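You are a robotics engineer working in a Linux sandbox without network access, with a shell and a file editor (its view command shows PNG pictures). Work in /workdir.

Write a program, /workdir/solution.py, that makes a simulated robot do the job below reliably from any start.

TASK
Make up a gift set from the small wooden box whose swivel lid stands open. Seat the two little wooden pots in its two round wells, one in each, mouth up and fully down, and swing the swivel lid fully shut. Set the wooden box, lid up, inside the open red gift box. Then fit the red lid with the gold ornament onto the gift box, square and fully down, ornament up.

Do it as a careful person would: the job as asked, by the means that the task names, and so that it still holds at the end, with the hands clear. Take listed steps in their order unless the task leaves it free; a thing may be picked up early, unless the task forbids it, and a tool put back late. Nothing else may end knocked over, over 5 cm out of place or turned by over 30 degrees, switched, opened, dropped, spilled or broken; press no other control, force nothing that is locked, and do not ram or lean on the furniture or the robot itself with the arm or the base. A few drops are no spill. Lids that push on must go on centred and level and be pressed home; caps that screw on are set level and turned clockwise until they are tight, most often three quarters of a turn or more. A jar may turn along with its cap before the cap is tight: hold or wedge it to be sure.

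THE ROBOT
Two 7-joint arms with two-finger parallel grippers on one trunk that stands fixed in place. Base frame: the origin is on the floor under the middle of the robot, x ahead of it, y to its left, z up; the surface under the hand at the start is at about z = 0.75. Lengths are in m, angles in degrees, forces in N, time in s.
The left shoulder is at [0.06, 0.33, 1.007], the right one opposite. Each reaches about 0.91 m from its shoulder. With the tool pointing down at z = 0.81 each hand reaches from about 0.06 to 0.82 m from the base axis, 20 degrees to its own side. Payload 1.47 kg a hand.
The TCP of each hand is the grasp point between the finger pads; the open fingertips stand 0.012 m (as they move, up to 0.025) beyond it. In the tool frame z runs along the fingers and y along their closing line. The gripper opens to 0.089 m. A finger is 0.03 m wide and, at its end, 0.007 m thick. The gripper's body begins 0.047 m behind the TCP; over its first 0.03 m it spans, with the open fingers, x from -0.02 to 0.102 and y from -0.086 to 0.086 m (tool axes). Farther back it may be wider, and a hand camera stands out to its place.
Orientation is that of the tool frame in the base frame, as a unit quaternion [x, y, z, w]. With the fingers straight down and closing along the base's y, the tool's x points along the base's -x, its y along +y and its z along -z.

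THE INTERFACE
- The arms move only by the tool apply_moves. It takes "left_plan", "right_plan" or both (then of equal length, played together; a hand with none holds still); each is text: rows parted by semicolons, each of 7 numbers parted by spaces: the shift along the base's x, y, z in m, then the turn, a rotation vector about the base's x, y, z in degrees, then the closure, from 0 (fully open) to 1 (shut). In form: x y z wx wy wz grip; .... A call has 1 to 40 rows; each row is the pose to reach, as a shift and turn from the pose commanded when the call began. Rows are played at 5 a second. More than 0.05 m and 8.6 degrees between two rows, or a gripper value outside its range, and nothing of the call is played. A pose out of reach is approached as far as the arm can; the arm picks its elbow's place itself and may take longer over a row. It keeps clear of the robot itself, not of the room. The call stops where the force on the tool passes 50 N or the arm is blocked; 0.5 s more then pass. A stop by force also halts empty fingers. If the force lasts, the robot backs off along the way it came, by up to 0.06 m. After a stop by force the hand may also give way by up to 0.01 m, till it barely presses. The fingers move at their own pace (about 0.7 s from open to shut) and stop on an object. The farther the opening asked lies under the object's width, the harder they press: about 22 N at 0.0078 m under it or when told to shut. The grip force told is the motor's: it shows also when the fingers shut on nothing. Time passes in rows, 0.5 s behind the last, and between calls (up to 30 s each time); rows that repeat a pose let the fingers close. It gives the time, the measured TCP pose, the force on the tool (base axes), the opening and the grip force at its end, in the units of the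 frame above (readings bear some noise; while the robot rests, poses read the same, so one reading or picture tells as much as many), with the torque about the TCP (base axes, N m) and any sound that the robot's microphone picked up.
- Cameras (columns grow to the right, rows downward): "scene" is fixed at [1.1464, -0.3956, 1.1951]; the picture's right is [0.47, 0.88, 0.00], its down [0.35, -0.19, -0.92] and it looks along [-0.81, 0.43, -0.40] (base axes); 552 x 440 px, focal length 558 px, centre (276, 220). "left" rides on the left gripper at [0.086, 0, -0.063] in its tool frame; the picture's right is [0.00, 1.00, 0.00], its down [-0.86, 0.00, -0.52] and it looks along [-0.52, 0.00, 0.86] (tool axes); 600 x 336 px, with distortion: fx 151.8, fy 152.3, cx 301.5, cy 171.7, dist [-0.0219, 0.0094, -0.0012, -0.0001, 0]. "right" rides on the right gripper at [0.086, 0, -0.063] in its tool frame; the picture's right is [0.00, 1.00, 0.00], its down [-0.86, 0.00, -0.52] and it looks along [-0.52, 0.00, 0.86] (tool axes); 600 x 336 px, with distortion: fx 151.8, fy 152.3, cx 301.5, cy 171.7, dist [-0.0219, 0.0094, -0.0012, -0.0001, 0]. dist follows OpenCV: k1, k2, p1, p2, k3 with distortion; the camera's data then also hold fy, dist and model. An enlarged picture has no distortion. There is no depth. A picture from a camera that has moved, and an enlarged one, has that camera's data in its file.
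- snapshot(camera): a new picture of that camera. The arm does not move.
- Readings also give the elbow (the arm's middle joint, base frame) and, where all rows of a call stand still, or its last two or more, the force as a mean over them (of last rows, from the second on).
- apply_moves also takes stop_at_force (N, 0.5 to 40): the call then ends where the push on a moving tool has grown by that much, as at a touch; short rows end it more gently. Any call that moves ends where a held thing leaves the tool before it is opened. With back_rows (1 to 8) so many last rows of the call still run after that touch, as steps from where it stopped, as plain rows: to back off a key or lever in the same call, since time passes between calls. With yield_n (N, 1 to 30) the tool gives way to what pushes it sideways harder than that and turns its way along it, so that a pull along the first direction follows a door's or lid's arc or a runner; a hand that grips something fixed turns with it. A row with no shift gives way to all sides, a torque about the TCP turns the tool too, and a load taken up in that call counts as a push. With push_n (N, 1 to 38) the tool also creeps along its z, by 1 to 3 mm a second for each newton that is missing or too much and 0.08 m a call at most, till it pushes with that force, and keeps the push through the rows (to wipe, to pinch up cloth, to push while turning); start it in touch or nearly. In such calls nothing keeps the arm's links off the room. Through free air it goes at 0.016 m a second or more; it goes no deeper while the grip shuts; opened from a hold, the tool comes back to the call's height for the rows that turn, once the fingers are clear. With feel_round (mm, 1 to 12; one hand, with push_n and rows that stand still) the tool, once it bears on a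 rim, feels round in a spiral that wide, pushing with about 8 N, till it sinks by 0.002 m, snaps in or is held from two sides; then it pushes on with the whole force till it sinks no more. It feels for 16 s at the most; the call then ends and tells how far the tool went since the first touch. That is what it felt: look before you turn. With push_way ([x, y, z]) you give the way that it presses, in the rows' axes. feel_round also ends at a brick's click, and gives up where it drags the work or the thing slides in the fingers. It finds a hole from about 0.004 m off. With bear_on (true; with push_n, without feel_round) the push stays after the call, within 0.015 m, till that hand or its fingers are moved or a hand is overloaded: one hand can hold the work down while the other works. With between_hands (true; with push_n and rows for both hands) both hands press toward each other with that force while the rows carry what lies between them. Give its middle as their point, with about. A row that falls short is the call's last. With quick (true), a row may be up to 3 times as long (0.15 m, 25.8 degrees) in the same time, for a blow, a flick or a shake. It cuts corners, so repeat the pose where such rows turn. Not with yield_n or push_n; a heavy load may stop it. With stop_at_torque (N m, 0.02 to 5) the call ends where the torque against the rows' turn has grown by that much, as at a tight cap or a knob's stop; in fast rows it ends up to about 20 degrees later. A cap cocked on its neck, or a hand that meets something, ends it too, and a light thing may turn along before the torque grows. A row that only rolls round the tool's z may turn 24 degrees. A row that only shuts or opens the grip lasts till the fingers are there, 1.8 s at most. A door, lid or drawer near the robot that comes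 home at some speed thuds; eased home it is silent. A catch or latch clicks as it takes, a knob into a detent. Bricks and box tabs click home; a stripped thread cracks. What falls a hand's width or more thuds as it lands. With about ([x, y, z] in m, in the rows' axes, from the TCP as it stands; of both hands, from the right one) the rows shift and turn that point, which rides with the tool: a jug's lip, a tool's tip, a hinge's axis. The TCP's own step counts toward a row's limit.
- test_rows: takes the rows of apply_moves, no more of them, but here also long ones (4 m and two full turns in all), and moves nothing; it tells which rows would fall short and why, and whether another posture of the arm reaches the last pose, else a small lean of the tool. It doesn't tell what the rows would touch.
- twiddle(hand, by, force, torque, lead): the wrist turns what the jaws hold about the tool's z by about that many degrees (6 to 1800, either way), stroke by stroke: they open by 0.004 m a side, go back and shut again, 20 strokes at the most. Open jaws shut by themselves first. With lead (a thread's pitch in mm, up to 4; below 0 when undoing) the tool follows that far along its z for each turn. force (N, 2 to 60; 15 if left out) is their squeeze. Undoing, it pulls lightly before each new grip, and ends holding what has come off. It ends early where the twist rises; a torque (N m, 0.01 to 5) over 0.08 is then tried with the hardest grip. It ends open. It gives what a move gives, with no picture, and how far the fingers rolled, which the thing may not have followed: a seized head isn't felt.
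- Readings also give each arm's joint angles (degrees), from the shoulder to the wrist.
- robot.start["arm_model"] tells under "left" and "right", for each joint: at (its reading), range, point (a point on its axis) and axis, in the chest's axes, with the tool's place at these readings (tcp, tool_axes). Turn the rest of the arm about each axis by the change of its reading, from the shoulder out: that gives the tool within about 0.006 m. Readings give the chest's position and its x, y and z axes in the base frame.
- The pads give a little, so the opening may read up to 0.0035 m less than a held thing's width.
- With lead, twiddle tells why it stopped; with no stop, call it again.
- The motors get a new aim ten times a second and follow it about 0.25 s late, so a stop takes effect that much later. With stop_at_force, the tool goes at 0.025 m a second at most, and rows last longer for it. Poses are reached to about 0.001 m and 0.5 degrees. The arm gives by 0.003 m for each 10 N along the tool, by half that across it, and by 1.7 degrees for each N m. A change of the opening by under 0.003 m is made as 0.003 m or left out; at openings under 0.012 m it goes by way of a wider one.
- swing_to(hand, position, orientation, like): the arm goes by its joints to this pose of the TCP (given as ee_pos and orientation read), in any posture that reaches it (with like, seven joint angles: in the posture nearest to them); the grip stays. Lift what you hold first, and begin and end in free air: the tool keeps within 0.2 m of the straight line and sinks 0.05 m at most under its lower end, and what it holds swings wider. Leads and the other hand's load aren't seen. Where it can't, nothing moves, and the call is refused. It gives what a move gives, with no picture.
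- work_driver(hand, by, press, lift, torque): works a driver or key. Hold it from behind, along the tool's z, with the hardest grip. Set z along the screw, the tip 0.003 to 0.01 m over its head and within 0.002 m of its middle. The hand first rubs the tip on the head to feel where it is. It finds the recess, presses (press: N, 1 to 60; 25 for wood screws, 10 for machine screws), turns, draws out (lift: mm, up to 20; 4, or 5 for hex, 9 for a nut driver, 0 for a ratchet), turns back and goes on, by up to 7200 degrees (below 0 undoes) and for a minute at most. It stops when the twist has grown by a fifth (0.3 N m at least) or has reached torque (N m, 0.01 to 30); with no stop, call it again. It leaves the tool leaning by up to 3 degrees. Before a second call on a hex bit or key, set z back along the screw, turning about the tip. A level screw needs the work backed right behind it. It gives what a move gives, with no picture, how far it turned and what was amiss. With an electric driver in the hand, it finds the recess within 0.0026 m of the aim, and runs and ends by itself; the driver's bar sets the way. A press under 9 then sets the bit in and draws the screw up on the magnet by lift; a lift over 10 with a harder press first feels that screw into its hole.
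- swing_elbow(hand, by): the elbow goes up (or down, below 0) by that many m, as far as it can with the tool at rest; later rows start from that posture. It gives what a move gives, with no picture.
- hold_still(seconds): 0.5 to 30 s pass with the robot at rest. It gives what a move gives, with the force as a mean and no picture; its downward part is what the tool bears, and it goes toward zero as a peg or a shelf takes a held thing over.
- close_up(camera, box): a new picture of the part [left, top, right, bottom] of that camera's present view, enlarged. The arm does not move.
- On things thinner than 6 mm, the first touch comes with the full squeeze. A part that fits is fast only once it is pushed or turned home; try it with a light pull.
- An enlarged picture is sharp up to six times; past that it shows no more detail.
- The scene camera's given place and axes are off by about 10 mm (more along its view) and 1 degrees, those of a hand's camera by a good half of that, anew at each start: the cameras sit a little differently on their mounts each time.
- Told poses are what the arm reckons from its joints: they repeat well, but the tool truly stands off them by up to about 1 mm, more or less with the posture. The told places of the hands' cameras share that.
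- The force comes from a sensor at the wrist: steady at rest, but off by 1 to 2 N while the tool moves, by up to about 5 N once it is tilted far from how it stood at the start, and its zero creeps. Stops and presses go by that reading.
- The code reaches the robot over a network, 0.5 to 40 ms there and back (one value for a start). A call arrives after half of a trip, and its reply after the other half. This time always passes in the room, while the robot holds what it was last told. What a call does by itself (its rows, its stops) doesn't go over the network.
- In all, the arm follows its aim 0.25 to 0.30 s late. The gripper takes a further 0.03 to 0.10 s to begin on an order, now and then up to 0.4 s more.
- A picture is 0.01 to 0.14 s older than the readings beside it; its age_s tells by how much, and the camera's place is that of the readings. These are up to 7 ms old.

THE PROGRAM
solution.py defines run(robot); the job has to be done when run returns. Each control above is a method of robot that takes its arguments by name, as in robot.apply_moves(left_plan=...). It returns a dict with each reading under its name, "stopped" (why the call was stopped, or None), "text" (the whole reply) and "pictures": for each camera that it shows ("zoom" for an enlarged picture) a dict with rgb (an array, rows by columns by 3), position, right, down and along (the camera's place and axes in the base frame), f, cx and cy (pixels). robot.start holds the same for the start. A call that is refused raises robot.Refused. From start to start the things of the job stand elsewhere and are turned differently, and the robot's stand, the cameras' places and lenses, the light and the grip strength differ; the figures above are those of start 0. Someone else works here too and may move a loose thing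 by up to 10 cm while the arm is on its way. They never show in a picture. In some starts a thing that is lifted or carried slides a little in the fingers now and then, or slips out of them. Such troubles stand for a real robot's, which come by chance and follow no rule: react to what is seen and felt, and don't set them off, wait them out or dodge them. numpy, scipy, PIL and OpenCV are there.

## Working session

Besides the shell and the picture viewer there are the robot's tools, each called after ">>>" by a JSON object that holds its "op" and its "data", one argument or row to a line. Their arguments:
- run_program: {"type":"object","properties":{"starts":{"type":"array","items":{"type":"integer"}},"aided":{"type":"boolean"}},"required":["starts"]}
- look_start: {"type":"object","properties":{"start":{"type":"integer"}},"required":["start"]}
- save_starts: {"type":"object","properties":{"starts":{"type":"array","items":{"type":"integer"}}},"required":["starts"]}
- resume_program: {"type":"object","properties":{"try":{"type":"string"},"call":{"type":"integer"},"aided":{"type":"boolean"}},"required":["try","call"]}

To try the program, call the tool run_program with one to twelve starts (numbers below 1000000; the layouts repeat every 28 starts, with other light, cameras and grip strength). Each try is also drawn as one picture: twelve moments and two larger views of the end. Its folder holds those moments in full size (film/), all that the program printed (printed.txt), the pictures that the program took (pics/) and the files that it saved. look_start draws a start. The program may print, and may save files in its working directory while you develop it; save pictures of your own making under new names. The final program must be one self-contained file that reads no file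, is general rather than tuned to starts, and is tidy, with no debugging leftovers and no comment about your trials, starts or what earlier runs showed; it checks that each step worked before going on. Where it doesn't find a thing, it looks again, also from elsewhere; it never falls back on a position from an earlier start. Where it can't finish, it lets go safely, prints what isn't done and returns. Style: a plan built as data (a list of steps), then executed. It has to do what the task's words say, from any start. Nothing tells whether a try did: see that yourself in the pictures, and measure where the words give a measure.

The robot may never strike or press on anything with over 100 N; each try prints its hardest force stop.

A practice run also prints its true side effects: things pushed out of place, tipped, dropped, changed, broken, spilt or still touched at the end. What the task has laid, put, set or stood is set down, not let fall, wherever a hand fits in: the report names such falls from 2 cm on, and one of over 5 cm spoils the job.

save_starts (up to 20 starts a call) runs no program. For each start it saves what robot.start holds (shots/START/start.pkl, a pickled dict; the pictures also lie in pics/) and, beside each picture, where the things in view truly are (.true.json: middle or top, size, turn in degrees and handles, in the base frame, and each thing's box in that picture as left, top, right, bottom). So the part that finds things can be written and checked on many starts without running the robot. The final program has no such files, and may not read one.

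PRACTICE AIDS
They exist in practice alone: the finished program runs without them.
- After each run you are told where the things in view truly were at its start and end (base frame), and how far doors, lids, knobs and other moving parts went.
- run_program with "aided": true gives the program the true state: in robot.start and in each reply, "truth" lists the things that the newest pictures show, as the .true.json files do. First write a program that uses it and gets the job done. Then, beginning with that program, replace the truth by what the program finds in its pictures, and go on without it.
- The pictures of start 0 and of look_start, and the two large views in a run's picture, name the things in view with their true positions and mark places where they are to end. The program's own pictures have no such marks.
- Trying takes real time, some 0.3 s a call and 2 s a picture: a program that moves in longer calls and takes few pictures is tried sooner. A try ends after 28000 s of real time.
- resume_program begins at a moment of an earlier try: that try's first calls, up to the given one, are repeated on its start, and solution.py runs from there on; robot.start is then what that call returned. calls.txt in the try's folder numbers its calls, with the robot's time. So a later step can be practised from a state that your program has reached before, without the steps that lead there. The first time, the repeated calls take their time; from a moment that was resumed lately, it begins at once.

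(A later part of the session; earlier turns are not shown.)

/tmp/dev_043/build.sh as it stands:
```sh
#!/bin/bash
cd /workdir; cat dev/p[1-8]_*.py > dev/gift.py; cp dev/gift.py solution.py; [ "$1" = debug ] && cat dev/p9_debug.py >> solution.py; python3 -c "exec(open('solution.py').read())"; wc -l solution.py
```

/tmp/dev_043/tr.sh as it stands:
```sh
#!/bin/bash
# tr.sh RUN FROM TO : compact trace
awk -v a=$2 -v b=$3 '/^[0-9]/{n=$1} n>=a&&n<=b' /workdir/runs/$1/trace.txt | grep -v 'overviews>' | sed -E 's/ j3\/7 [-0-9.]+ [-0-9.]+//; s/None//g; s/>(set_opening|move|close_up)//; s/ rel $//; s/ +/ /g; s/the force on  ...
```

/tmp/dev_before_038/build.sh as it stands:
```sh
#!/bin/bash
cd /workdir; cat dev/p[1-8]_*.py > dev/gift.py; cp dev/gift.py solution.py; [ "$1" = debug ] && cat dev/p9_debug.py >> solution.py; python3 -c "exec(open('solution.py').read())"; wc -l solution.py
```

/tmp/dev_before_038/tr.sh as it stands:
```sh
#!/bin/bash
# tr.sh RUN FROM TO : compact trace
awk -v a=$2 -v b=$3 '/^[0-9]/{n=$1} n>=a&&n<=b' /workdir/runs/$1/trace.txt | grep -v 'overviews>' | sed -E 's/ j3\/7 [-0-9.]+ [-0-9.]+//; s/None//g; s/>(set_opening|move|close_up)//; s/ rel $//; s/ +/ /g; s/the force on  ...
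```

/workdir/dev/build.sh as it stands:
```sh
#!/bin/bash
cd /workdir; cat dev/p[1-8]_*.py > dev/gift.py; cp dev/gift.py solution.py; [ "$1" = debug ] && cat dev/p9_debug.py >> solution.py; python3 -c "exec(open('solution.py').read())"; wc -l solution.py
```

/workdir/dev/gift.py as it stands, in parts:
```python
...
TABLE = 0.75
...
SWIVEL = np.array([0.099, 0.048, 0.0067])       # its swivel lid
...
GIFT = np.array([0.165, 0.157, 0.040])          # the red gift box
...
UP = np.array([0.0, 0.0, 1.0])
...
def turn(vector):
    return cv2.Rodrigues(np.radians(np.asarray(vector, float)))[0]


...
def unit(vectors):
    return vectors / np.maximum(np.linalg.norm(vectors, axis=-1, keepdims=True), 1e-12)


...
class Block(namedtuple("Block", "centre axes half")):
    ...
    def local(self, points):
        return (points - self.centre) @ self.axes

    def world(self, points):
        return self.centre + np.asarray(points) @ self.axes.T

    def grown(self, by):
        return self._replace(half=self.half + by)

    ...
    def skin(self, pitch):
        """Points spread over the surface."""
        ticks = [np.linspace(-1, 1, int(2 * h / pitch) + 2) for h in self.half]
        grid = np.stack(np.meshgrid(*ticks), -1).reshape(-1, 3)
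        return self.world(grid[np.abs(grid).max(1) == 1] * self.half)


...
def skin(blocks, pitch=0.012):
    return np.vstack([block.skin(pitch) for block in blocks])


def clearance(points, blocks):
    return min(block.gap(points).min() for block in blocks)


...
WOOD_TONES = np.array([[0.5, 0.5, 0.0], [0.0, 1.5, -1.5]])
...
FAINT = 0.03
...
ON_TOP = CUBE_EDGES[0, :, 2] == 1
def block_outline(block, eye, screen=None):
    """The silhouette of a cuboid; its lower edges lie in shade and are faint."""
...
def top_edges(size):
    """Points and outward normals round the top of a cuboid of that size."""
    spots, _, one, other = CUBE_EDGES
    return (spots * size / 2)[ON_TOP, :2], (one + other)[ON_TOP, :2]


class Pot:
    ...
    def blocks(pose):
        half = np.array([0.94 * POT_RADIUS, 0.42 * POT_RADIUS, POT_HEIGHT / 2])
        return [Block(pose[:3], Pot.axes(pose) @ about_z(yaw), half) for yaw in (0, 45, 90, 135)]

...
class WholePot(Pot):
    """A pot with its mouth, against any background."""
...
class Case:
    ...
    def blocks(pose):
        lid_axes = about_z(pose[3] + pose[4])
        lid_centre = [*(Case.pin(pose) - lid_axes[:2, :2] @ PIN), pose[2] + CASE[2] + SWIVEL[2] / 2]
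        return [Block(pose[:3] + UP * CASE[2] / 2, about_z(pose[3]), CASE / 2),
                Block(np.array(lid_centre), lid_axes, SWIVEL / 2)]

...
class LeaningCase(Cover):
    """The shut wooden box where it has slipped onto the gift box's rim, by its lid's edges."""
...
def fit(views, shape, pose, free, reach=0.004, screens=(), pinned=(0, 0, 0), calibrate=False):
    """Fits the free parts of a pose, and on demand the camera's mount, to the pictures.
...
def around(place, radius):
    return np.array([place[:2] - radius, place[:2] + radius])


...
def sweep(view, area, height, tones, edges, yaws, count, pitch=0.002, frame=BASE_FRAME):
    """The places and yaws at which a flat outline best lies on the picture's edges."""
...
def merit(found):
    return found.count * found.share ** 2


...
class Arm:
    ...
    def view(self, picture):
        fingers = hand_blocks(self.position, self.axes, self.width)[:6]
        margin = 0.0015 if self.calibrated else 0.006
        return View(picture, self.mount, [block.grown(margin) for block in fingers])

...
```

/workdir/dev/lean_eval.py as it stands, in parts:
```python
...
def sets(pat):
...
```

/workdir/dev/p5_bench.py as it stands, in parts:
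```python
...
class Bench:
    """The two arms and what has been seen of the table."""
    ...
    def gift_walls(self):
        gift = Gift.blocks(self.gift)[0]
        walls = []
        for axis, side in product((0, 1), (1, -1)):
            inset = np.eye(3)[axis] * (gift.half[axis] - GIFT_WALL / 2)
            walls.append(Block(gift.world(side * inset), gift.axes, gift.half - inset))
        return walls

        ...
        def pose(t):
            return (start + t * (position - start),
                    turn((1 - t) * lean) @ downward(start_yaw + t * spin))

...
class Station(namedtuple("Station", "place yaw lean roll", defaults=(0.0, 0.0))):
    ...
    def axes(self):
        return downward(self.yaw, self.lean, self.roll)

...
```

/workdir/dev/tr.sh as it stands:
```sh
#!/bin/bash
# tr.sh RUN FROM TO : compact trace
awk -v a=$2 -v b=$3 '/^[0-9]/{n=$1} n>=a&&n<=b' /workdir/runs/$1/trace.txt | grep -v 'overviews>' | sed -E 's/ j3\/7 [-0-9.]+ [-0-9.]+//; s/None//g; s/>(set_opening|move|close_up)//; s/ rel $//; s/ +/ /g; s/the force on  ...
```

>>> {"op": "run_program", "data": {
  "starts": [2,3,4,5,8,9],
  "aided": true
}}

```text
start 2: the program ran to its end; ended at 362 s after 233 calls; force stops 0; side effects: filled wooden box was let fall 3 cm into its place; picture: runs/047_start2/film.png
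truly, at the start (base frame, m): wooden pot middle [0.499, -0.38, 0.758], turned -105.0 degrees; pin end well top [0.618, -0.225, 0.752], turned 55.0 degrees; wooden pot middle [0.655, -0.33, 0.758], turned 6.0 degrees; free end well top [0.644, -0.188, 0.752], turned 55.0 degrees; swivel lid middle [0.574, -0.269, 0.78], turned to 120.0 degrees (shut 0.0, open 135.0); filled wooden box middle [0.631, -0.207, 0.763], turned 55.0 degrees; red gift box top [0.62, 0.03, 0.753], turned 90.0 degrees; red gift box lid middle [0.538, 0.288, 0.777], turned -174.0 degrees; red gift box middle [0.62, 0.03, 0.77], turned 90.0 degrees; wrapped parcel middle [0.806, -0.081, 0.834], turned 92.0 degrees; wrapped parcel middle [0.81, 0.035, 0.801], turned 91.0 degrees; wrapped parcel middle [0.806, -0.08, 0.801], turned 92.0 degrees; wrapped parcel middle [0.813, 0.142, 0.801], turned 89.0 degrees; wrapped parcel middle [0.81, 0.033, 0.767], turned 90.0 degrees; wrapped parcel middle [0.804, -0.079, 0.767], turned 93.0 degrees; wrapped parcel middle [0.811, 0.14, 0.767], turned 89.0 degrees
truly, at the end (base frame, m): wooden pot middle [0.666, -0.042, 0.798], turned -28.0 degrees; pin end well top [0.666, -0.049, 0.792], turned 132.0 degrees; wooden pot middle [0.636, -0.012, 0.78], turned 131.0 degrees; free end well top [0.638, -0.018, 0.774], turned 132.0 degrees; swivel lid middle [0.652, -0.019, 0.807], turned to 0.1 degrees (shut 0.0, open 135.0); filled wooden box middle [0.652, -0.028, 0.793], turned 132.0 degrees; red gift box top [0.62, 0.031, 0.753], turned 90.0 degrees; red gift box lid middle [0.538, 0.288, 0.777], turned -174.0 degrees; red gift box middle [0.62, 0.031, 0.77], turned 90.0 degrees; wrapped parcel middle [0.806, -0.081, 0.834], turned 92.0 degrees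; wrapped parcel middle [0.806, -0.08, 0.801], turned 92.0 degrees; wrapped parcel middle [0.81, 0.035, 0.801], turned 91.0 degrees; wrapped parcel middle [0.804, -0.079, 0.767], turned 93.0 degrees; wrapped parcel middle [0.81, 0.033, 0.767], turned 90.0 degrees; wrapped parcel middle [0.81, -0.184, 0.834], turned 92.0 degrees; wrapped parcel middle [0.866, -0.077, 0.834], turned 91.0 degrees
truly, parts that move: swivel lid turns from 0 (shut) to 135 (open) degrees: 120 at the start, -0 to 120 on the way, 0.1 at the end; swivel lid turns from 0 (shut) to 135 (open) degrees: 120 at the start, 120 to 120 on the way, 120 at the end; swivel lid turns from 0 (shut) to 135 (open) degrees: 0 at the start, 0 to 0 on the way, 0 at the end; swivel lid turns from 0 (shut) to 135 (open) degrees: 1.6 at the start, 1.6 to 1.6 on the way, 1.6 at the end; swivel lid turns from 0 (shut) to 135 (open) degrees: 0.2 at the start, 0.2 to 0.2 on the way, 0.2 at the end; swivel lid turns from 0 (shut) to 135 (open) degrees: 0.1 at the start, 0.1 to 0.1 on the way, 0.1 at the end
set the wooden box in the gift box: the right hand cannot get at the wooden box on the rim
set the wooden box in the gift box: the wooden box is not where it was
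set the wooden box in the gift box: the wooden box is not where it was
cpu 69

start 3: the program ran to its end; ended at 436 s after 271 calls; force stops 0; side effects: filled wooden box was let fall 4 cm into its place; picture: runs/047_start3/film.png
truly, at the start (base frame, m): wooden pot middle [0.557, -0.217, 0.758], turned 87.0 degrees; pin end well top [0.658, -0.198, 0.752], turned -51.0 degrees; wooden pot middle [0.447, 0.125, 0.758], turned 27.0 degrees; free end well top [0.686, -0.234, 0.752], turned -51.0 degrees; swivel lid middle [0.628, -0.144, 0.78], turned to 120.0 degrees (shut 0.0, open 135.0); filled wooden box middle [0.672, -0.216, 0.763], turned -51.0 degrees; red gift box top [0.62, 0.08, 0.753], turned 90.0 degrees; red gift box lid middle [0.523, 0.308, 0.777], turned -85.0 degrees; red gift box middle [0.62, 0.08, 0.77], turned 90.0 degrees; wrapped parcel middle [0.816, -0.237, 0.868], turned 93.0 degrees; wrapped parcel middle [0.809, -0.134, 0.834], turned 92.0 degrees; wrapped parcel middle [0.815, -0.238, 0.834], turned 93.0 degrees
truly, at the end (base frame, m): pin end well top [0.588, -0.002, 0.793], turned -127.0 degrees; free end well top [0.564, -0.034, 0.771], turned -127.0 degrees; swivel lid middle [0.576, -0.034, 0.805], turned to 0.5 degrees (shut 0.0, open 135.0); filled wooden box middle [0.576, -0.024, 0.791], turned -127.0 degrees; red gift box top [0.62, 0.08, 0.753], turned 90.0 degrees; red gift box lid middle [0.523, 0.308, 0.777], turned -85.0 degrees; red gift box middle [0.62, 0.08, 0.77], turned 90.0 degrees; wrapped parcel middle [0.806, -0.031, 0.834], turned 92.0 degrees; wrapped parcel middle [0.805, -0.03, 0.801], turned 92.0 degrees; wrapped parcel middle [0.81, 0.085, 0.801], turned 91.0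 degrees; wrapped parcel middle [0.804, -0.029, 0.767], turned 93.0 degrees; wrapped parcel middle [0.81, 0.083, 0.767], turned 90.0 degrees; wrapped parcel middle [0.809, -0.134, 0.834], turned 92.0 degrees; wrapped parcel middle [0.866, -0.027, 0.834], turned 91.0 degrees; wrapped parcel middle [0.809, -0.133, 0.801], turned 91.0 degrees; wrapped parcel middle [0.864, 0.08, 0.801], turned 91.0 degrees
truly, parts that move: swivel lid turns from 0 (shut) to 135 (open) degrees: 120 at the start, -0 to 120.6 on the way, 0.5 at the end; swivel lid turns from 0 (shut) to 135 (open) degrees: 120 at the start, 120 to 120 on the way, 120 at the end; swivel lid turns from 0 (shut) to 135 (open) degrees: 0 at the start, 0 to 0 on the way, 0 at the end; swivel lid turns from 0 (shut) to 135 (open) degrees: 0.6 at the start, 0.6 to 0.6 on the way, 0.6 at the end; swivel lid turns from 0 (shut) to 135 (open) degrees: -0 at the start, -0 to -0 on the way, -0 at the end; swivel lid turns from 0 (shut) to 135 (open) degrees: 0.2 at the start, 0.2 to 0.2 on the way, 0.2 at the end; swivel lid turns from 0 (shut) to 135 (open) degrees: 0.5 at the start, 0.5 to 0.5 on the way, 0.5 at the end
set the wooden box in the gift box: the right hand cannot get at the wooden box on the rim
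set the wooden box in the gift box: the wooden box is not where it was
set the wooden box in the gift box: the wooden box is not where it was
set the wooden box in the gift box: the wooden box is not where it was
cpu 88

start 4: the program ran to its end; ended at 623 s after 415 calls; force stops 0; side effects: ready box was dropped, not set down; filled wooden box was let fall 6 cm into its place; picture: runs/047_start4/film.png
truly, at the start (base frame, m): wooden pot middle [0.591, -0.366, 0.758], turned 20.0 degrees; pin end well top [0.631, -0.176, 0.752], turned -96.0 degrees; wooden pot middle [0.454, -0.099, 0.758], turned 176.0 degrees; free end well top [0.627, -0.221, 0.752], turned -96.0 degrees; swivel lid middle [0.648, -0.116, 0.78], turned to 120.0 degrees (shut 0.0, open 135.0); filled wooden box middle [0.629, -0.199, 0.763], turned -96.0 degrees; red gift box top [0.57, 0.03, 0.753], turned 90.0 degrees; red gift box lid middle [0.537, 0.375, 0.777], turned -112.0 degrees; red gift box middle [0.57, 0.03, 0.77], turned 90.0 degrees; wrapped parcel middle [0.763, 0.142, 0.801], turned 89.0 degrees; wrapped parcel middle [0.766, -0.287, 0.868], turned 93.0 degrees; wrapped parcel middle [0.76, 0.035, 0.801], turned 91.0 degrees; wrapped parcel middle [0.765, -0.288, 0.834], turned 93.0 degrees; wrapped parcel middle [0.761, 0.14, 0.767], turned 89.0 degrees; wrapped parcel middle [0.763, -0.288, 0.801], turned 92.0 degrees; wrapped parcel middle [0.76, 0.033, 0.767], turned 90.0 degrees
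truly, at the end (base frame, m): pin end well top [0.599, -0.003, 0.756], turned -173.0 degrees; free end well top [0.553, -0.009, 0.756], turned -173.0 degrees; swivel lid middle [0.576, -0.007, 0.784], turned to 1.0 degrees (shut 0.0, open 135.0); filled wooden box middle [0.576, -0.006, 0.767], turned -173.0 degrees; red gift box top [0.57, 0.032, 0.753], turned 90.0 degrees; red gift box lid middle [0.537, 0.375, 0.777], turned -112.0 degrees; red gift box middle [0.57, 0.032, 0.77], turned 90.0 degrees; wrapped parcel middle [0.756, -0.081, 0.834], turned 92.0 degrees; wrapped parcel middle [0.756, -0.08, 0.801], turned 92.0 degrees; wrapped parcel middle [0.76, 0.035, 0.801], turned 91.0 degrees; wrapped parcel middle [0.754, -0.079, 0.767], turned 93.0 degrees; wrapped parcel middle [0.76, 0.033, 0.767], turned 90.0 degrees; wrapped parcel middle [0.76, -0.184, 0.834], turned 92.0 degrees; wrapped parcel middle [0.816, -0.077, 0.834], turned 91.0 degrees; wrapped parcel middle [0.814, 0.03, 0.801], turned 91.0 degrees; wrapped parcel middle [0.759, -0.183, 0.801], turned 91.0 degrees
truly, parts that move: swivel lid turns from 0 (shut) to 135 (open) degrees: 120 at the start, -0 to 120.5 on the way, 1 at the end; swivel lid turns from 0 (shut) to 135 (open) degrees: 120 at the start, 120 to 120 on the way, 120 at the end; swivel lid turns from 0 (shut) to 135 (open) degrees: 0 at the start, 0 to 0 on the way, 0 at the end; swivel lid turns from 0 (shut) to 135 (open) degrees: 119.9 at the start, 119.9 to 119.9 on the way, 119.9 at the end; swivel lid turns from 0 (shut) to 135 (open) degrees: 0.1 at the start, 0.1 to 0.1 on the way, 0.1 at the end; swivel lid turns from 0 (shut) to 135 (open) degrees: 0.1 at the start, 0.1 to 0.1 on the way, 0.1 at the end; swivel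 lid turns from 0 (shut) to 135 (open) degrees: -0 at the start, -0 to -0 on the way, -0 at the end; swivel lid turns from 0 (shut) to 135 (open) degrees: 0.8 at the start, 0.8 to 0.8 on the way, 0.8 at the end
seat a pot in the well by the pin: the fingers did not close on the pot
set the wooden box in the gift box: the wooden box slipped out of the fingers
cpu 90

start 5: the program ran to its end; ended at 535 s after 356 calls; force stops 0; side effects: ready box was dropped, not set down; filled wooden box was let fall 6 cm into its place; picture: runs/047_start5/film.png
truly, at the start (base frame, m): wooden pot middle [0.53, -0.279, 0.758], turned 114.0 degrees; pin end well top [0.677, -0.206, 0.752], turned -74.0 degrees; wooden pot middle [0.619, -0.366, 0.758], turned -7.0 degrees; free end well top [0.689, -0.25, 0.752], turned -74.0 degrees; swivel lid middle [0.669, -0.145, 0.78], turned to 120.0 degrees (shut 0.0, open 135.0); filled wooden box middle [0.683, -0.228, 0.763], turned -74.0 degrees; red gift box top [0.62, 0.03, 0.753], turned 90.0 degrees; red gift box lid middle [0.666, 0.224, 0.777], turned -178.0 degrees; wrapped parcel middle [0.816, -0.288, 0.868], turned 93.0 degrees; red gift box middle [0.62, 0.03, 0.77], turned 90.0 degrees; wrapped parcel middle [0.815, -0.288, 0.834], turned 93.0 degrees; wrapped parcel middle [0.813, -0.288, 0.801], turned 92.0 degrees
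truly, at the end (base frame, m): pin end well top [0.651, -0.005, 0.756], turned -170.0 degrees; free end well top [0.606, -0.012, 0.756], turned -170.0 degrees; swivel lid middle [0.629, -0.009, 0.784], turned to 0.8 degrees (shut 0.0, open 135.0); filled wooden box middle [0.628, -0.008, 0.767], turned -170.0 degrees; red gift box top [0.62, 0.03, 0.753], turned 90.0 degrees; red gift box lid middle [0.666, 0.224, 0.777], turned -178.0 degrees; red gift box middle [0.62, 0.03, 0.77], turned 90.0 degrees; wrapped parcel middle [0.806, -0.081, 0.834], turned 92.0 degrees; wrapped parcel middle [0.805, -0.08, 0.801], turned 92.0 degrees; wrapped parcel middle [0.81, 0.034, 0.801], turned 90.0 degrees; wrapped parcel middle [0.804, -0.079, 0.767], turned 93.0 degrees; wrapped parcel middle [0.81, 0.033, 0.767], turned 90.0 degrees; wrapped parcel middle [0.809, -0.184, 0.834], turned 92.0 degrees; wrapped parcel middle [0.866, -0.077, 0.834], turned 91.0 degrees; wrapped parcel middle [0.864, 0.03, 0.801], turned 90.0 degrees; wrapped parcel middle [0.809, -0.183, 0.801], turned 91.0 degrees
truly, parts that move: swivel lid turns from 0 (shut) to 135 (open) degrees: 120 at the start, -0 to 120.2 on the way, 0.8 at the end; swivel lid turns from 0 (shut) to 135 (open) degrees: 120 at the start, 120 to 120 on the way, 120 at the end; swivel lid turns from 0 (shut) to 135 (open) degrees: 0 at the start, 0 to 0 on the way, 0 at the end; swivel lid turns from 0 (shut) to 135 (open) degrees: 120 at the start, 120 to 120 on the way, 120 at the end; swivel lid turns from 0 (shut) to 135 (open) degrees: 0.1 at the start, 0.1 to 0.1 on the way, 0.1 at the end; swivel lid turns from 0 (shut) to 135 (open) degrees: 0 at the start, 0 to 0 on the way, 0 at the end; swivel lid turns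 from 0 (shut) to 135 (open) degrees: 0.2 at the start, 0.2 to 0.2 on the way, 0.2 at the end; swivel lid turns from 0 (shut) to 135 (open) degrees: 0.8 at the start, 0.8 to 0.8 on the way, 0.8 at the end
swing the swivel lid shut: the right hand cannot get at the wooden box
swing the swivel lid shut: the left hand cannot get at the wooden box
swing the swivel lid shut: the right hand cannot get at the wooden box
swing the swivel lid shut: the left hand cannot get at the wooden box
swing the swivel lid shut: the right hand cannot get at the wooden box
swing the swivel lid shut: the left hand cannot get at the wooden box
swing the swivel lid shut: the right hand cannot get at the wooden box
cpu 89

start 8: the program ran to its end; ended at 683 s after 426 calls; force stops 0; side effects: ready box tipped; ready box was dropped, not set down; filled wooden box was let fall 5 cm into its place; picture: runs/047_start8/film.png
truly, at the start (base frame, m): wooden pot middle [0.486, -0.28, 0.758], turned -52.0 degrees; pin end well top [0.6, -0.356, 0.752], turned 48.0 degrees; wooden pot middle [0.577, -0.087, 0.758], turned 0.0 degrees; free end well top [0.63, -0.322, 0.752], turned 48.0 degrees; swivel lid middle [0.552, -0.395, 0.78], turned to 120.0 degrees (shut 0.0, open 135.0); filled wooden box middle [0.615, -0.339, 0.763], turned 48.0 degrees; red gift box top [0.62, 0.03, 0.753], turned 90.0 degrees; red gift box lid middle [0.607, 0.4, 0.777], turned 5.0 degrees; red gift box middle [0.62, 0.03, 0.77], turned 90.0 degrees; wrapped parcel middle [0.816, -0.288, 0.868], turned 93.0 degrees; wrapped parcel middle [0.815, -0.288, 0.834], turned 93.0 degrees
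truly, at the end (base frame, m): pin end well top [0.714, -0.097, 0.774], turned -171.0 degrees; free end well top [0.669, -0.104, 0.774], turned -171.0 degrees; swivel lid middle [0.695, -0.127, 0.774], turned to -0.0 degrees (shut 0.0, open 135.0); filled wooden box middle [0.693, -0.111, 0.774], turned -171.0 degrees; red gift box top [0.62, 0.03, 0.753], turned 90.0 degrees; red gift box lid middle [0.607, 0.4, 0.777], turned 5.0 degrees; red gift box middle [0.62, 0.03, 0.77], turned 90.0 degrees; wrapped parcel middle [0.806, -0.081, 0.834], turned 92.0 degrees; wrapped parcel middle [0.805, -0.08, 0.801], turned 92.0 degrees; wrapped parcel middle [0.81, 0.034, 0.801], turned 90.0 degrees; wrapped parcel middle [0.804, -0.079, 0.767], turned 93.0 degrees; wrapped parcel middle [0.81, 0.033, 0.767], turned 90.0 degrees; wrapped parcel middle [0.809, -0.184, 0.834], turned 92.0 degrees; wrapped parcel middle [0.866, -0.077, 0.834], turned 91.0 degrees; wrapped parcel middle [0.809, -0.183, 0.801], turned 91.0 degrees; wrapped parcel middle [0.864, 0.03, 0.801], turned 90.0 degrees
truly, parts that move: swivel lid turns from 0 (shut) to 135 (open) degrees: 120 at the start, -0 to 120 on the way, -0 at the end; swivel lid turns from 0 (shut) to 135 (open) degrees: 120 at the start, 120 to 120 on the way, 120 at the end; swivel lid turns from 0 (shut) to 135 (open) degrees: 0 at the start, 0 to 0 on the way, 0 at the end; swivel lid turns from 0 (shut) to 135 (open) degrees: 0.2 at the start, 0.2 to 0.2 on the way, 0.2 at the end; swivel lid turns from 0 (shut) to 135 (open) degrees: 1.9 at the start, 1.9 to 1.9 on the way, 1.9 at the end; swivel lid turns from 0 (shut) to 135 (open) degrees: 0.1 at the start, 0.1 to 0.1 on the way, 0.1 at the end; swivel lid turns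 from 0 (shut) to 135 (open) degrees: 0.3 at the start, 0.3 to 0.3 on the way, 0.3 at the end; swivel lid turns from 0 (shut) to 135 (open) degrees: 3.1 at the start, 3.1 to 3.1 on the way, 3.1 at the end
seat a pot in the well by the pin: the fingers did not close on the pot
set the wooden box in the gift box: the right hand cannot get at the wooden box on the rim
set the wooden box in the gift box: the swivel lid stands ajar
set the wooden box in the gift box: the swivel lid stands ajar
set the wooden box in the gift box: the wooden box is not where it was
set the wooden box in the gift box: the wooden box is not where it was
set the wooden box in the gift box: the wooden box is not where it was
cpu 131

start 9: the program ran to its end; ended at 324 s after 203 calls; force stops 0; side effects: filled wooden box was let fall 4 cm into its place; picture: runs/047_start9/film.png
truly, at the start (base frame, m): wooden pot middle [0.565, -0.041, 0.758], turned -22.0 degrees; pin end well top [0.692, -0.3, 0.752], turned -109.0 degrees; wooden pot middle [0.49, -0.275, 0.758], turned -10.0 degrees; free end well top [0.678, -0.343, 0.752], turned -109.0 degrees; swivel lid middle [0.721, -0.245, 0.78], turned to 120.0 degrees (shut 0.0, open 135.0); filled wooden box middle [0.685, -0.322, 0.763], turned -109.0 degrees; red gift box top [0.67, 0.08, 0.753], turned 90.0 degrees; red gift box lid middle [0.574, 0.348, 0.777], turned 175.0 degrees; cut sheet of wrapping foil middle [0.58, -0.7, 0.75], its own corners [[0.674, -0.775, 0.751], [0.666, -0.615, 0.751], [0.486, -0.625, 0.75], [0.495, -0.784, 0.75]], 100% lying open; red gift box middle [0.67, 0.08, 0.77], turned 90.0 degrees
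truly, at the end (base frame, m): pin end well top [0.636, -0.011, 0.788], turned -113.0 degrees; free end well top [0.62, -0.049, 0.768], turned -113.0 degrees; swivel lid middle [0.629, -0.043, 0.802], turned to 0.4 degrees (shut 0.0, open 135.0); filled wooden box middle [0.628, -0.035, 0.787], turned -113.0 degrees; red gift box top [0.67, 0.08, 0.753], turned 90.0 degrees; red gift box lid middle [0.574, 0.348, 0.777], turned 175.0 degrees; red gift box middle [0.67, 0.08, 0.77], turned 90.0 degrees; wrapped parcel middle [0.856, -0.031, 0.834], turned 92.0 degrees; wrapped parcel middle [0.855, -0.03, 0.801], turned 92.0 degrees; wrapped parcel middle [0.86, 0.085, 0.801], turned 91.0 degrees; wrapped parcel middle [0.859, -0.134, 0.834], turned 92.0 degrees; wrapped parcel middle [0.854, -0.029, 0.767], turned 93.0 degrees; wrapped parcel middle [0.86, 0.083, 0.767], turned 90.0 degrees; wrapped parcel middle [0.859, -0.133, 0.801], turned 91.0 degrees; wrapped parcel middle [0.916, -0.027, 0.834], turned 91.0 degrees; wrapped parcel middle [0.857, -0.133, 0.767], turned 92.0 degrees
truly, parts that move: swivel lid turns from 0 (shut) to 135 (open) degrees: 120 at the start, -0 to 120.4 on the way, 0.4 at the end; swivel lid turns from 0 (shut) to 135 (open) degrees: 0.5 at the start, 0.5 to 0.5 on the way, 0.5 at the end; swivel lid turns from 0 (shut) to 135 (open) degrees: -0 at the start, -0 to -0 on the way, -0 at the end; swivel lid turns from 0 (shut) to 135 (open) degrees: 0 at the start, 0 to 0 on the way, 0 at the end; swivel lid turns from 0 (shut) to 135 (open) degrees: 0.4 at the start, 0.4 to 0.4 on the way, 0.4 at the end
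set the wooden box in the gift box: the right hand cannot get at the wooden box on the rim
set the wooden box in the gift box: the wooden box is not where it was
cpu 64
```

```bash
cd /workdir; bash dev/build.sh; for d in runs/047_*; do echo == $d; cat $d/drops.txt; done
```

```text
1974 solution.py
== runs/047_start2
83 drop off 22 along 19 twist 5 -> box [0.642, -0.079, 0.788] yaw 93.0 tilt 33 axis [0.0, -0.54, 0.84] lid 1.6
117       ok box [0.619, 0.028, 0.767] yaw 90.0 tilt 0 axis [0.0, 0.0, 1.0] lid 0.0
127 drop off -32 along 5 twist -14 -> box [0.625, -0.013, 0.788] yaw 74.0 tilt 24 axis [0.0, 0.41, 0.91] lid 0.2
162       ok box [0.619, 0.031, 0.767] yaw 90.0 tilt 0 axis [0.0, 0.0, 1.0] lid 0.0
172 drop off -6 along 33 twist 36 -> box [0.652, -0.028, 0.793] yaw 132.0 tilt 31 axis [0.0, 0.51, 0.86] lid 0.1
230       FAILED box [0.652, -0.028, 0.793] yaw 132.0 tilt 31 axis [0.0, 0.51, 0.86] lid 0.1
== runs/047_start3
81 drop off -5 along 33 twist 8 -> box [0.651, 0.019, 0.793] yaw -88.0 tilt 34 axis [0.0, 0.56, 0.83] lid 0.6
145       ok box [0.619, 0.081, 0.767] yaw -90.0 tilt 0 axis [0.0, 0.0, 1.0] lid 0.0
156 drop off 27 along 32 twist -19 -> box [0.652, -0.039, 0.786] yaw -107.0 tilt 27 axis [0.0, -0.45, 0.89] lid 0.2
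190       ok box [0.621, 0.08, 0.767] yaw -90.0 tilt 0 axis [0.0, 0.0, 1.0] lid 0.0
200 drop off 14 along -44 twist -32 -> box [0.576, -0.024, 0.791] yaw -127.0 tilt 34 axis [0.0, -0.55, 0.83] lid 0.5
268       FAILED box [0.576, -0.024, 0.791] yaw -127.0 tilt 34 axis [0.0, -0.55, 0.83] lid 0.5
== runs/047_start4
127 drop off 25 along 7 twist -4 -> box [0.574, -0.083, 0.787] yaw -96.0 tilt 30 axis [0.0, -0.51, 0.86] lid 0.1
162       ok box [0.571, 0.031, 0.767] yaw -90.0 tilt 0 axis [0.0, 0.0, 1.0] lid 0.0
172 drop off 13 along -18 twist 19 -> box [0.546, -0.077, 0.789] yaw -88.0 tilt 33 axis [0.0, -0.55, 0.84] lid 0.1
230       ok box [0.571, 0.031, 0.767] yaw -90.0 tilt 0 axis [0.0, 0.0, 1.0] lid 0.0
240 drop off 6 along 32 twist -28 -> box [0.601, -0.077, 0.789] yaw -105.0 tilt 32 axis [0.0, -0.52, 0.85] lid 0.8
274       ok box [0.57, 0.033, 0.767] yaw -90.0 tilt 0 axis [0.0, 0.0, 1.0] lid 0.0
284 drop off -15 along 31 twist -47 -> box [0.603, -0.035, 0.803] yaw -137.0 tilt 0 axis [0.0, 0.0, 1.0] lid 0.0
318       ok box [0.57, 0.032, 0.767] yaw -90.0 tilt 0 axis [0.0, 0.0, 1.0] lid 0.0
328 drop off -14 along 17 twist -54 -> box [0.576, -0.006, 0.767] yaw -173.0 tilt 0 axis [0.0, 0.0, 1.0] lid 1.0
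350       ok box [0.576, -0.006, 0.767] yaw -173.0 tilt 0 axis [0.0, 0.0, 1.0] lid 1.0
368 setup the left hand cannot get at the wooden box
389       ok box [0.576, -0.006, 0.767] yaw -173.0 tilt 0 axis [0.0, 0.0, 1.0] lid 1.0
393 setup the left hand cannot get at the wooden box
412       ok box [0.576, -0.006, 0.767] yaw -173.0 tilt 0 axis [0.0, 0.0, 1.0] lid 1.0
== runs/047_start5
96 drop off 23 along -40 twist 10 -> box [0.581, -0.079, 0.789] yaw -80.0 tilt 32 axis [0.0, -0.53, 0.85] lid 0.1
130       ok box [0.62, 0.03, 0.767] yaw -90.0 tilt 0 axis [0.0, 0.0, 1.0] lid 0.0
140 drop off -10 along -56 twist -15 -> box [0.564, -0.042, 0.803] yaw -106.0 tilt 0 axis [0.0, 0.0, 1.0] lid 0.0
174       ok box [0.619, 0.03, 0.767] yaw -90.0 tilt 0 axis [0.0, 0.0, 1.0] lid 0.0
184 drop off 41 along -46 twist 31 -> box [0.574, -0.097, 0.784] yaw -59.0 tilt 24 axis [0.0, -0.41, 0.91] lid 0.2
218       ok box [0.62, 0.031, 0.767] yaw -89.0 tilt 0 axis [0.0, 0.0, 1.0] lid 0.0
228 drop off -7 along 22 twist -44 -> box [0.628, -0.008, 0.767] yaw -170.0 tilt 0 axis [0.0, 0.0, 1.0] lid 0.8
353       FAILED box [0.628, -0.008, 0.767] yaw -170.0 tilt 0 axis [0.0, 0.0, 1.0] lid 0.8
== runs/047_start8
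112 drop off -1 along 18 twist -12 -> box [0.639, -0.033, 0.794] yaw 86.0 tilt 36 axis [0.0, 0.59, 0.81] lid 0.2
176       ok box [0.619, 0.029, 0.767] yaw 91.0 tilt 0 axis [0.0, 0.0, 1.0] lid 0.2
188 drop off 23 along 8 twist 19 -> box [0.628, -0.083, 0.788] yaw 108.0 tilt 29 axis [0.0, -0.49, 0.87] lid 1.9
222       ok box [0.619, 0.03, 0.767] yaw 90.0 tilt 0 axis [0.0, 0.0, 1.0] lid 0.1
226 setup the swivel lid stands ajar
303       ok box [0.62, 0.031, 0.767] yaw 90.0 tilt 0 axis [0.0, 0.0, 1.0] lid 0.0
313 drop off 22 along -45 twist 47 -> box [0.574, -0.082, 0.788] yaw 142.0 tilt 31 axis [0.0, -0.52, 0.86] lid 3.1
347       ok box [0.621, 0.029, 0.767] yaw 180.0 tilt 0 axis [0.0, 0.0, 1.0] lid 0.0
358 drop off 15 along 43 twist -55 -> box [0.693, -0.111, 0.774] yaw -171.0 tilt 90 axis [0.15, -0.99, 0.0] lid -0.0
423       FAILED box [0.693, -0.111, 0.774] yaw -171.0 tilt 90 axis [0.15, -0.99, 0.0] lid -0.0
== runs/047_start9
81 drop off -12 along -27 twist 13 -> box [0.641, 0.024, 0.791] yaw -85.0 tilt 30 axis [0.0, 0.51, 0.86] lid 0.5
145       ok box [0.669, 0.081, 0.767] yaw -91.0 tilt 0 axis [0.0, 0.0, 1.0] lid 0.0
157 drop off 26 along -39 twist -23 -> box [0.628, -0.035, 0.787] yaw -113.0 tilt 28 axis [0.0, -0.47, 0.88] lid 0.4
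200       FAILED box [0.628, -0.035, 0.787] yaw -113.0 tilt 28 axis [0.0, -0.47, 0.88] lid 0.4
```

```bash
cd /workdir; python3 dev/lean_eval.py '047_*' show | cut -c1-150
```

```text
2 95 right T [ 0.805 32.735  0.   ] from truth 0.82 371 | BAD ('0.82 371', [-1.2, 3.0, 1.9], [0.7, -1.0, -0.3]) 2.2s
2 139 right T [  0.806 -24.254   0.   ] from truth 0.96 389 | ok  ('0.96 389', [-1.4, 0.2, 1.2], [0.7, -0.1, -0.4]) 2.1s
2 184 right T [  0.81  -30.669   0.   ] from truth 0.76 319 | ok  ('0.76 319', [-1.7, 0.1, 1.3], [0.1, 0.6, -0.8]) 2.4s
3 93 right T [  0.81  -34.007   0.   ] from truth 0.90 376 | ok  ('0.90 376', [-0.5, -0.1, 0.5], [-0.2, -0.4, -1.0]) 2.1s
3 168 right T [ 0.804 26.822  0.   ] from truth 0.84 364 | ok  ('0.84 364', [-0.5, 1.0, 0.6], [0.3, -0.6, -0.8]) 2.3s
3 212 right T [ 0.808 33.53   0.   ] from truth 0.88 421 | BAD None 2.2s
4 139 right T [ 0.805 30.669  0.   ] from truth 0.96 444 | ok  ('0.96 444', [-0.3, -0.5, -0.1], [1.2, -0.6, -1.4]) 2.1s
4 184 right T [ 0.806 33.215  0.   ] from truth 0.79 354 | ok  ('0.79 354', [0.0, -0.7, 0.3], [0.4, -0.3, -0.5]) 2.3s
4 206 right T [ 0.803 28.61   0.   ] from truth 0.93 409 | ok  ('0.93 409', [0.5, -1.2, -0.2], [-0.1, -0.4, -0.4]) 2.1s
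4 252 right T [ 0.806 31.457  0.   ] from truth 0.93 417 | ok  ('0.93 417', [0.5, -0.3, 1.4], [-1.3, -0.3, -1.5]) 2.3s
4 296 right T [0.823 0.    0.   ] from truth 0.89 400 | ok  ('0.89 400', [0.9, -0.6, -0.2], [0.9, -0.5, -0.6]) 2.1s
4 340 right T [0.787 0.    0.   ] from truth 0.94 410 | BAD None 2.3s
5 108 right T [ 0.806 31.945  0.   ] from truth 0.85 406 | ok  ('0.85 407', [-0.1, 0.4, 0.2], [0.0, -0.7, 0.3]) 2.3s
5 152 right T [0.823 0.    0.   ] from truth 0.86 367 | ok  ('0.86 368', [-0.3, -0.3, -0.0], [-0.3, -0.4, -1.5]) 2.2s
5 196 right T [ 0.803 24.254  0.   ] from truth 0.96 439 | ok  ('0.96 439', [-0.4, 0.5, -0.3], [1.1, -0.7, -0.1]) 2.3s
5 240 right T [0.787 0.    0.   ] from truth 0.98 406 | BAD None 2.1s
8 124 right T [  0.811 -36.069   0.   ] from truth 0.89 373 | ok  ('0.89 373', [0.5, -0.1, -1.0], [0.2, -0.2, -1.8]) 2.2s
8 200 right T [ 0.805 29.389  0.   ] from truth 0.89 412 | ok  ('0.89 412', [0.8, 1.5, -0.4], [1.4, -0.7, -0.4]) 2.3s
8 325 right T [ 0.804 31.159  0.   ] from truth 0.91 432 | ok  ('0.92 435', [0.1, 1.0, -0.7], [0.4, -1.5, 0.3]) 2.1s
8 370 right T [ 0.774 88.984 13.482] from truth 0.51 238 | BAD None 2.0s
9 93 right T [  0.808 -30.669   0.   ] from truth 0.90 372 | ok  ('0.90 372', [-0.9, -0.6, 1.5], [0.2, 0.2, -0.4]) 2.0s
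9 169 right T [ 0.805 28.106  0.   ] from truth 0.73 351 | BAD None 2.2s
```

View /workdir/dev/m.png

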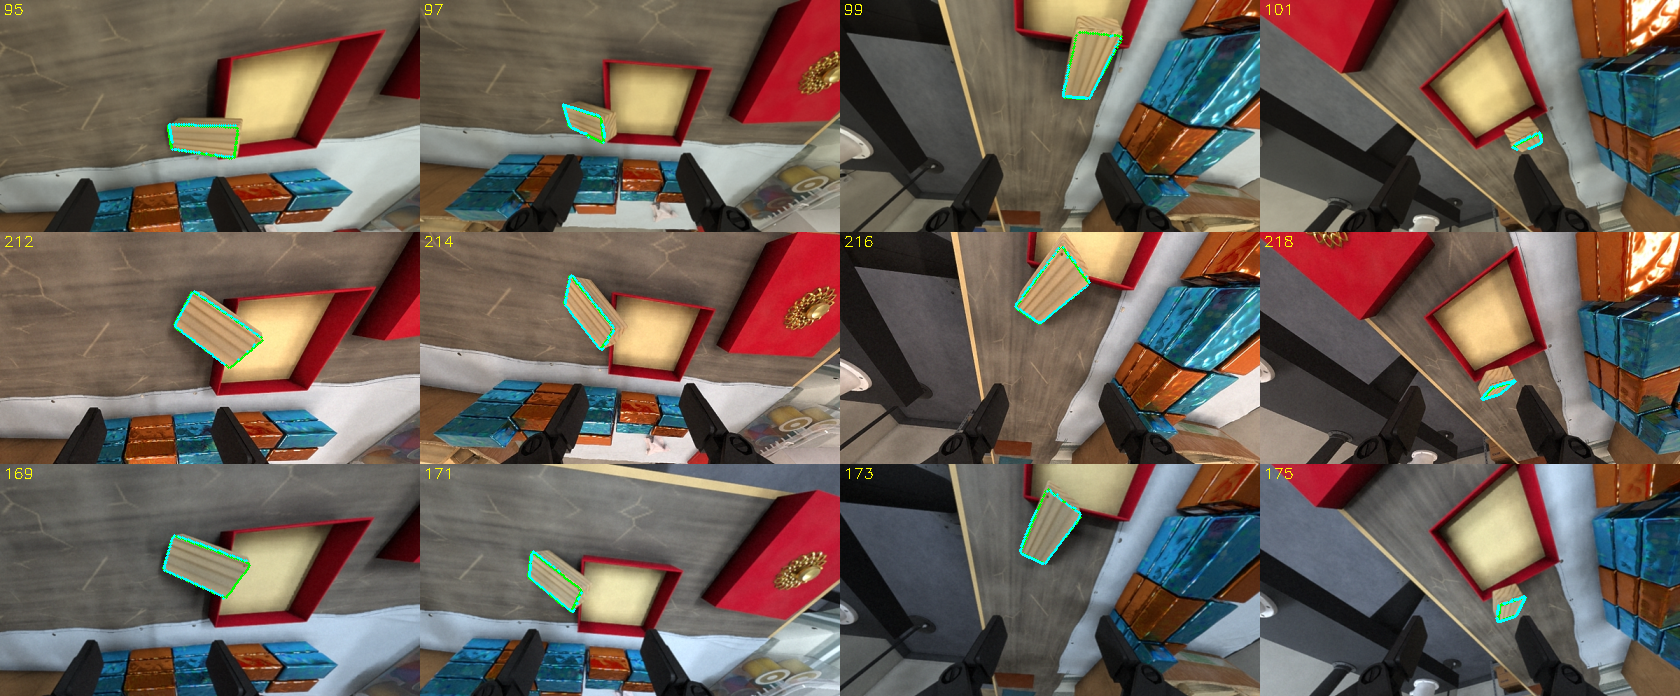

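```bash
cd /workdir; cat > /tmp/v.py <<'E'
import sys; sys.path.insert(0,'/workdir/dev')
from lean_eval import *
S=sets('045_*')+sets('047_*')
B=np.array([[0,0,1.]])
class Sil(LeaningCase):
    tones=np.vstack([WOOD_TONES,B,-B,-WOOD_TONES[:1]])
    @classmethod
    def outline(cls,pose,eye):
        e=block_outline(cls.blocks(pose)[0],eye); return e._replace(weight=1.0*(e.weight>0))
class SilF(Sil):
    @classmethod
    def outline(cls,pose,eye):
        e=block_outline(cls.blocks(pose)[0],eye); return e._replace(weight=np.maximum(e.weight,FAINT*ON_TOP))
class SilH(Sil):
    @classmethod
    def outline(cls,pose,eye):
        e=block_outline(cls.blocks(pose)[0],eye); return e._replace(weight=1.0*(e.weight>0)*(e.points[:,2]>TABLE+.02))
class SilW(SilH):
    tones=WholePot.tones
class Top2(LeaningCase):
    tones=Sil.tones
for sh in (LeaningCase,Top2,Sil,SilF,SilH,SilW):
    R=[]
    for run,g,t in S:
        if t is None or t[2]<.79: continue
        V=[view(e) for e in g]; walls=[w.grown(.002) for w in Bench.gift_walls(type('B',(),dict(gift=g[0]['gift'])))]
        f=fit(V,sh,t+(.002,-.002,.002,2,3,2),range(6),.008,walls)
        R.append([f.share,f.count,np.linalg.norm((f.pose-t)[:3])*1e3,np.abs((f.pose-t)[3:]).max()])
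    R=np.array(R); print(sh.__name__,len(R),'share',np.sort(R[:,0])[:4],np.median(R[:,0]),'count',R[:,1].min(),'mm',np.sort(R[:,2])[-3:],np.median(R[:,2]),'deg',np.sort(R[:,3])[-3:])
E
python3 /tmp/v.py; bash dev/tr.sh 047_start2 184 200 | grep -v "fit \| T wooden pot" | head -30
```

```text
LeaningCase 45 share [0.5375 0.5604 0.6357 0.7444] 0.9138888888888889 count 258.0 mm [4.143  4.5715 5.1828] 1.1186895473677647 deg [5.766  6.8789 7.5201]
Top2 45 share [0.7146 0.8028 0.8313 0.84  ] 0.9583333333333334 count 284.0 mm [2.2284 2.3697 2.9367] 1.028694013611556 deg [2.7405 2.8259 3.0354]
Sil 45 share [0.785  0.7873 0.8071 0.813 ] 0.918918918918919 count 286.0 mm [2.4294 2.4438 3.0715] 0.9304991417151988 deg [2.7815 3.3683 3.7701]
SilF 45 share [0.8719 0.9129 0.926  0.9343] 0.9934782608695653 count 291.5 mm [3.0716 3.5346 3.5616] 1.1602457241644144 deg [1.9302 2.1387 2.5312]
SilH 45 share [0.7563 0.7889 0.7973 0.8151] 0.9331210191082803 count 259.0 mm [2.3185 2.3887 2.4413] 0.9172409678548721 deg [2.7896 2.9467 3.0545]
SilW 45 share [0.7541 0.7759 0.7947 0.8132] 0.94 count 259.0 mm [2.2967 2.3917 2.4348] 0.9255655092756526 deg [2.8093 2.9464 2.9548]
184 close_up survey_wooden_things>find_leaning_case
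185 277.9 survey_wooden_things>find_leaning_case>swing [0.6181, -0.0064, 0.9195] yaw 4.9 w 0.0887
186 close_up survey_wooden_things>find_leaning_case
187 280.0 survey_wooden_things>find_leaning_case>swing [0.5982, -0.1574, 0.9193] yaw -82.3 w 0.0887
188 close_up survey_wooden_things>find_leaning_case
189 282.0 survey_wooden_things>find_leaning_case>swing [0.5781, 0.0325, 0.9196] yaw -125.1 w 0.0887
190 close_up survey_wooden_things>find_leaning_case
197 295.0 survey_wooden_things>find_leaning_case>swing [0.6195, -0.1559, 0.9197] yaw -7.8 w 0.0887
198 close_up survey_wooden_things>find_leaning_case
199 296.4 survey_wooden_things>find_leaning_case>swing [0.6188, -0.0067, 0.9193] yaw 5.0 w 0.0887
200 close_up survey_wooden_things>find_leaning_case
```

```bash
cd /workdir; sed -i '/^for sh in/,$d' /tmp/v.py; cat >> /tmp/v.py <<'E'
class All(Sil):
    tones=WholePot.tones
    @classmethod
    def outline(cls,pose,eye):
        e=block_outline(cls.blocks(pose)[0],eye); return e._replace(weight=1.0*(ON_TOP|(e.weight>0)&(e.points[:,2]>TABLE+.02)))
def job(i):
    run,g,t=S[i]; views=[view(e) for e in g]; walls=Bench.gift_walls(type('B',(),dict(gift=g[0]['gift']))); G=[]
    for wall, slope in product(walls, (-33,-25, 0, 25,33)):
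        tilt = slope * wall.axes[:, wall.half.argmax()]
        ramp = wall._replace(centre=wall.world(UP * wall.half), axes=turn(tilt))
        facing = max(views, key=lambda view: unit(ramp.local(view.eye))[2])
        peaks = sweep(facing, around(np.zeros(2), 0.13), LeaningCase.size[2], WOOD_TONES[:1],top_edges(SWIVEL), range(0, 180, 5), 2, frame=ramp)
        G+=[np.array([*place, yaw, *tilt[:2]]) for place,yaw in peaks]
    rim=skin(walls,.004); out=f'{run[2:3]}/{run[9:]} {g[0]["n"]} z{t[2]:.3f}'
    for sh in (Top2,All):
        F=[fit(views,sh,p,range(6),.010,[w.grown(.002) for w in walls]) for p in G]
        F=[f for f in F if f.count>100 and f.pose[2]>TABLE+GIFT[2]+.003 and abs(clearance(rim,sh.blocks(f.pose)))<.005]
        good=[f for f in F if np.linalg.norm((f.pose-t)[:3])<.004]; bad=[f for f in F if np.linalg.norm((f.pose-t)[:3])>=.004]
        d=lambda F:'%d %.2f %3d'%(len(F),max(F,key=merit).share,merit(max(F,key=merit))) if F else '-'
        out+=f' | {d(good):11s} bad {d(bad):12s}'
    return out
import multiprocessing as mp
cv2.setNumThreads(1)
with mp.Pool(2) as p: print('\n'.join(p.map(job,range(len(S)))))
E
OMP_NUM_THREADS=1 python3 /tmp/v.py
```

```text
5/11 163 z0.803 | 4 0.98 339  bad 3 0.39  20   | 4 0.96 379  bad 5 0.75 172  
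5/11 234 z0.801 | 3 0.99 308  bad 1 0.77 152   | 2 0.97 334  bad 1 0.69 126  
5/2 91 z0.809 | 4 0.99 354  bad 4 0.42  26   | 3 0.97 430  bad 9 0.50  58  
5/2 163 z0.823 | 5 0.95 308  bad 2 0.61  81   | 4 0.90 369  bad 2 0.57  97  
5/2 205 z0.805 | 3 0.93 259  bad -            | 3 0.84 282  bad 1 0.43  34  
5/3 92 z0.805 | 2 0.93 270  bad 2 0.84 196   | 3 0.87 318  bad 2 0.44  41  
5/4 139 z0.801 | 3 1.00 319  bad 2 0.33  13   | 3 0.96 399  bad 2 0.29  10  
5/4 160 z0.805 | 2 0.97 333  bad 6 0.62  84   | 4 0.95 374  bad 6 0.58  98  
5/4 202 z0.823 | 9 0.99 354  bad 2 0.41  25   | 7 0.96 408  bad 4 0.45  45  
5/4 244 z0.802 | 3 1.00 335  bad 1 0.32  11   | 3 0.98 444  bad 1 0.36  19  
5/5 108 z0.810 | 4 0.90 258  bad 3 0.64  90   | 2 0.81 245  bad 4 0.57  78  
5/5 150 z0.807 | 4 0.96 316  bad 2 0.39  21   | 3 0.88 321  bad 3 0.38  28  
5/5 221 z0.807 | 4 0.98 342  bad 2 0.39  21   | 4 0.96 410  bad 3 0.34  18  
5/5 277 z0.806 | 5 0.97 325  bad 2 0.65  97   | 5 0.95 353  bad 3 0.64 108  
5/5 319 z0.803 | 4 0.97 325  bad 4 0.50  45   | 2 0.88 337  bad 5 0.67 128  
5/5 375 z0.808 | 5 0.96 319  bad 3 0.67 109   | 5 0.96 346  bad 2 0.59  89  
5/5 417 z0.801 | 1 0.96 279  bad 2 0.50  36   | 1 0.93 316  bad 1 0.46  40  
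5/6 214 z0.809 | 2 0.95 308  bad 10 0.48  39  | 2 0.88 342  bad 11 0.44  44 
5/6 338 z0.807 | 3 0.91 274  bad 4 0.59  72   | 2 0.93 351  bad 3 0.55  90  
5/6 380 z0.806 | 3 0.92 282  bad 4 0.68 112   | 3 0.93 329  bad 3 0.66 117  
5/6 423 z0.801 | 3 0.97 294  bad 2 0.60  69   | 3 0.87 280  bad 4 0.46  50  
5/6 484 z0.805 | 2 0.91 249  bad 7 0.82 179   | 2 0.80 253  bad 6 0.72 185  
5/8 91 z0.802 | 3 0.89 231  bad 1 0.36  16   | 3 0.87 290  bad 2 0.34  20  
5/8 133 z0.805 | 4 0.99 345  bad 7 0.62  85   | 5 0.96 381  bad 5 0.58  94  
5/8 175 z0.806 | 1 0.95 301  bad 5 0.78 167   | 2 0.76 221  bad 3 0.35  22  
5/9 123 z0.807 | 1 0.94 297  bad 6 0.79 176   | 2 0.89 357  bad 5 0.36  20  
7/2 95 z0.805 | 2 0.91 343  bad 6 0.46  36   | 2 0.75 270  bad 11 0.43  50 
7/2 139 z0.806 | 2 0.99 386  bad 5 0.67 120   | 2 0.96 474  bad 5 0.63 146  
7/2 184 z0.810 | 2 0.91 320  bad 7 0.61  92   | 2 0.90 426  bad 8 0.55  97  
7/3 93 z0.810 | 2 0.96 364  bad 5 0.59  54   | 2 0.91 459  bad 4 0.42  44  
7/3 168 z0.804 | 3 0.96 388  bad 2 0.52  50   | 3 0.93 500  bad 4 0.47  48  
7/3 212 z0.808 | 1 0.93 379  bad 5 0.55  58   | 1 0.85 425  bad 5 0.42  35  
7/4 139 z0.805 | 3 0.98 440  bad 3 0.52  51   | 3 0.96 552  bad 3 0.44  40  
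7/4 184 z0.806 | 3 0.84 266  bad 2 0.49  42   | 3 0.82 344  bad 2 0.43  37  
7/4 206 z0.803 | 4 0.98 415  bad 3 0.49  42   | 4 0.95 503  bad 3 0.43  36  
7/4 252 z0.806 | 3 0.99 438  bad 2 0.52  50   | 3 0.95 537  bad 2 0.43  38  
7/4 296 z0.823 | 5 0.99 435  bad 4 0.64 114   | 5 0.97 579  bad 7 0.50  81  
7/4 340 z0.787 | -           bad 4 0.51  57   | -           bad 5 0.44  51  
7/5 108 z0.806 | 2 0.90 344  bad 3 0.53  52   | 2 0.86 398  bad 6 0.44  46  
7/5 152 z0.823 | 10 0.93 348 bad 5 0.58  82   | 10 0.90 405 bad 9 0.54  89  
7/5 196 z0.803 | 3 0.97 412  bad 3 0.55  58   | 3 0.95 498  bad 4 0.44  46  
7/5 240 z0.787 | -           bad 4 0.56  64   | -           bad 5 0.48  58  
7/8 124 z0.811 | 2 0.93 333  bad 5 0.69 141   | 2 0.94 467  bad 7 0.55 101  
7/8 200 z0.805 | 2 0.93 376  bad 2 0.56  63   | 2 0.81 337  bad 3 0.48  67  
7/8 325 z0.804 | 2 0.94 389  bad 1 0.59  97   | 2 0.85 402  bad 2 0.68 204  
7/8 370 z0.774 | -           bad 3 0.44  37   | -           bad 4 0.45  44  
7/9 93 z0.808 | 2 0.97 377  bad 4 0.58  78   | 2 0.94 470  bad 3 0.54  98  
7/9 169 z0.805 | 3 0.80 243  bad 1 0.35  16   | 3 0.79 332  bad 2 0.43  35  
```

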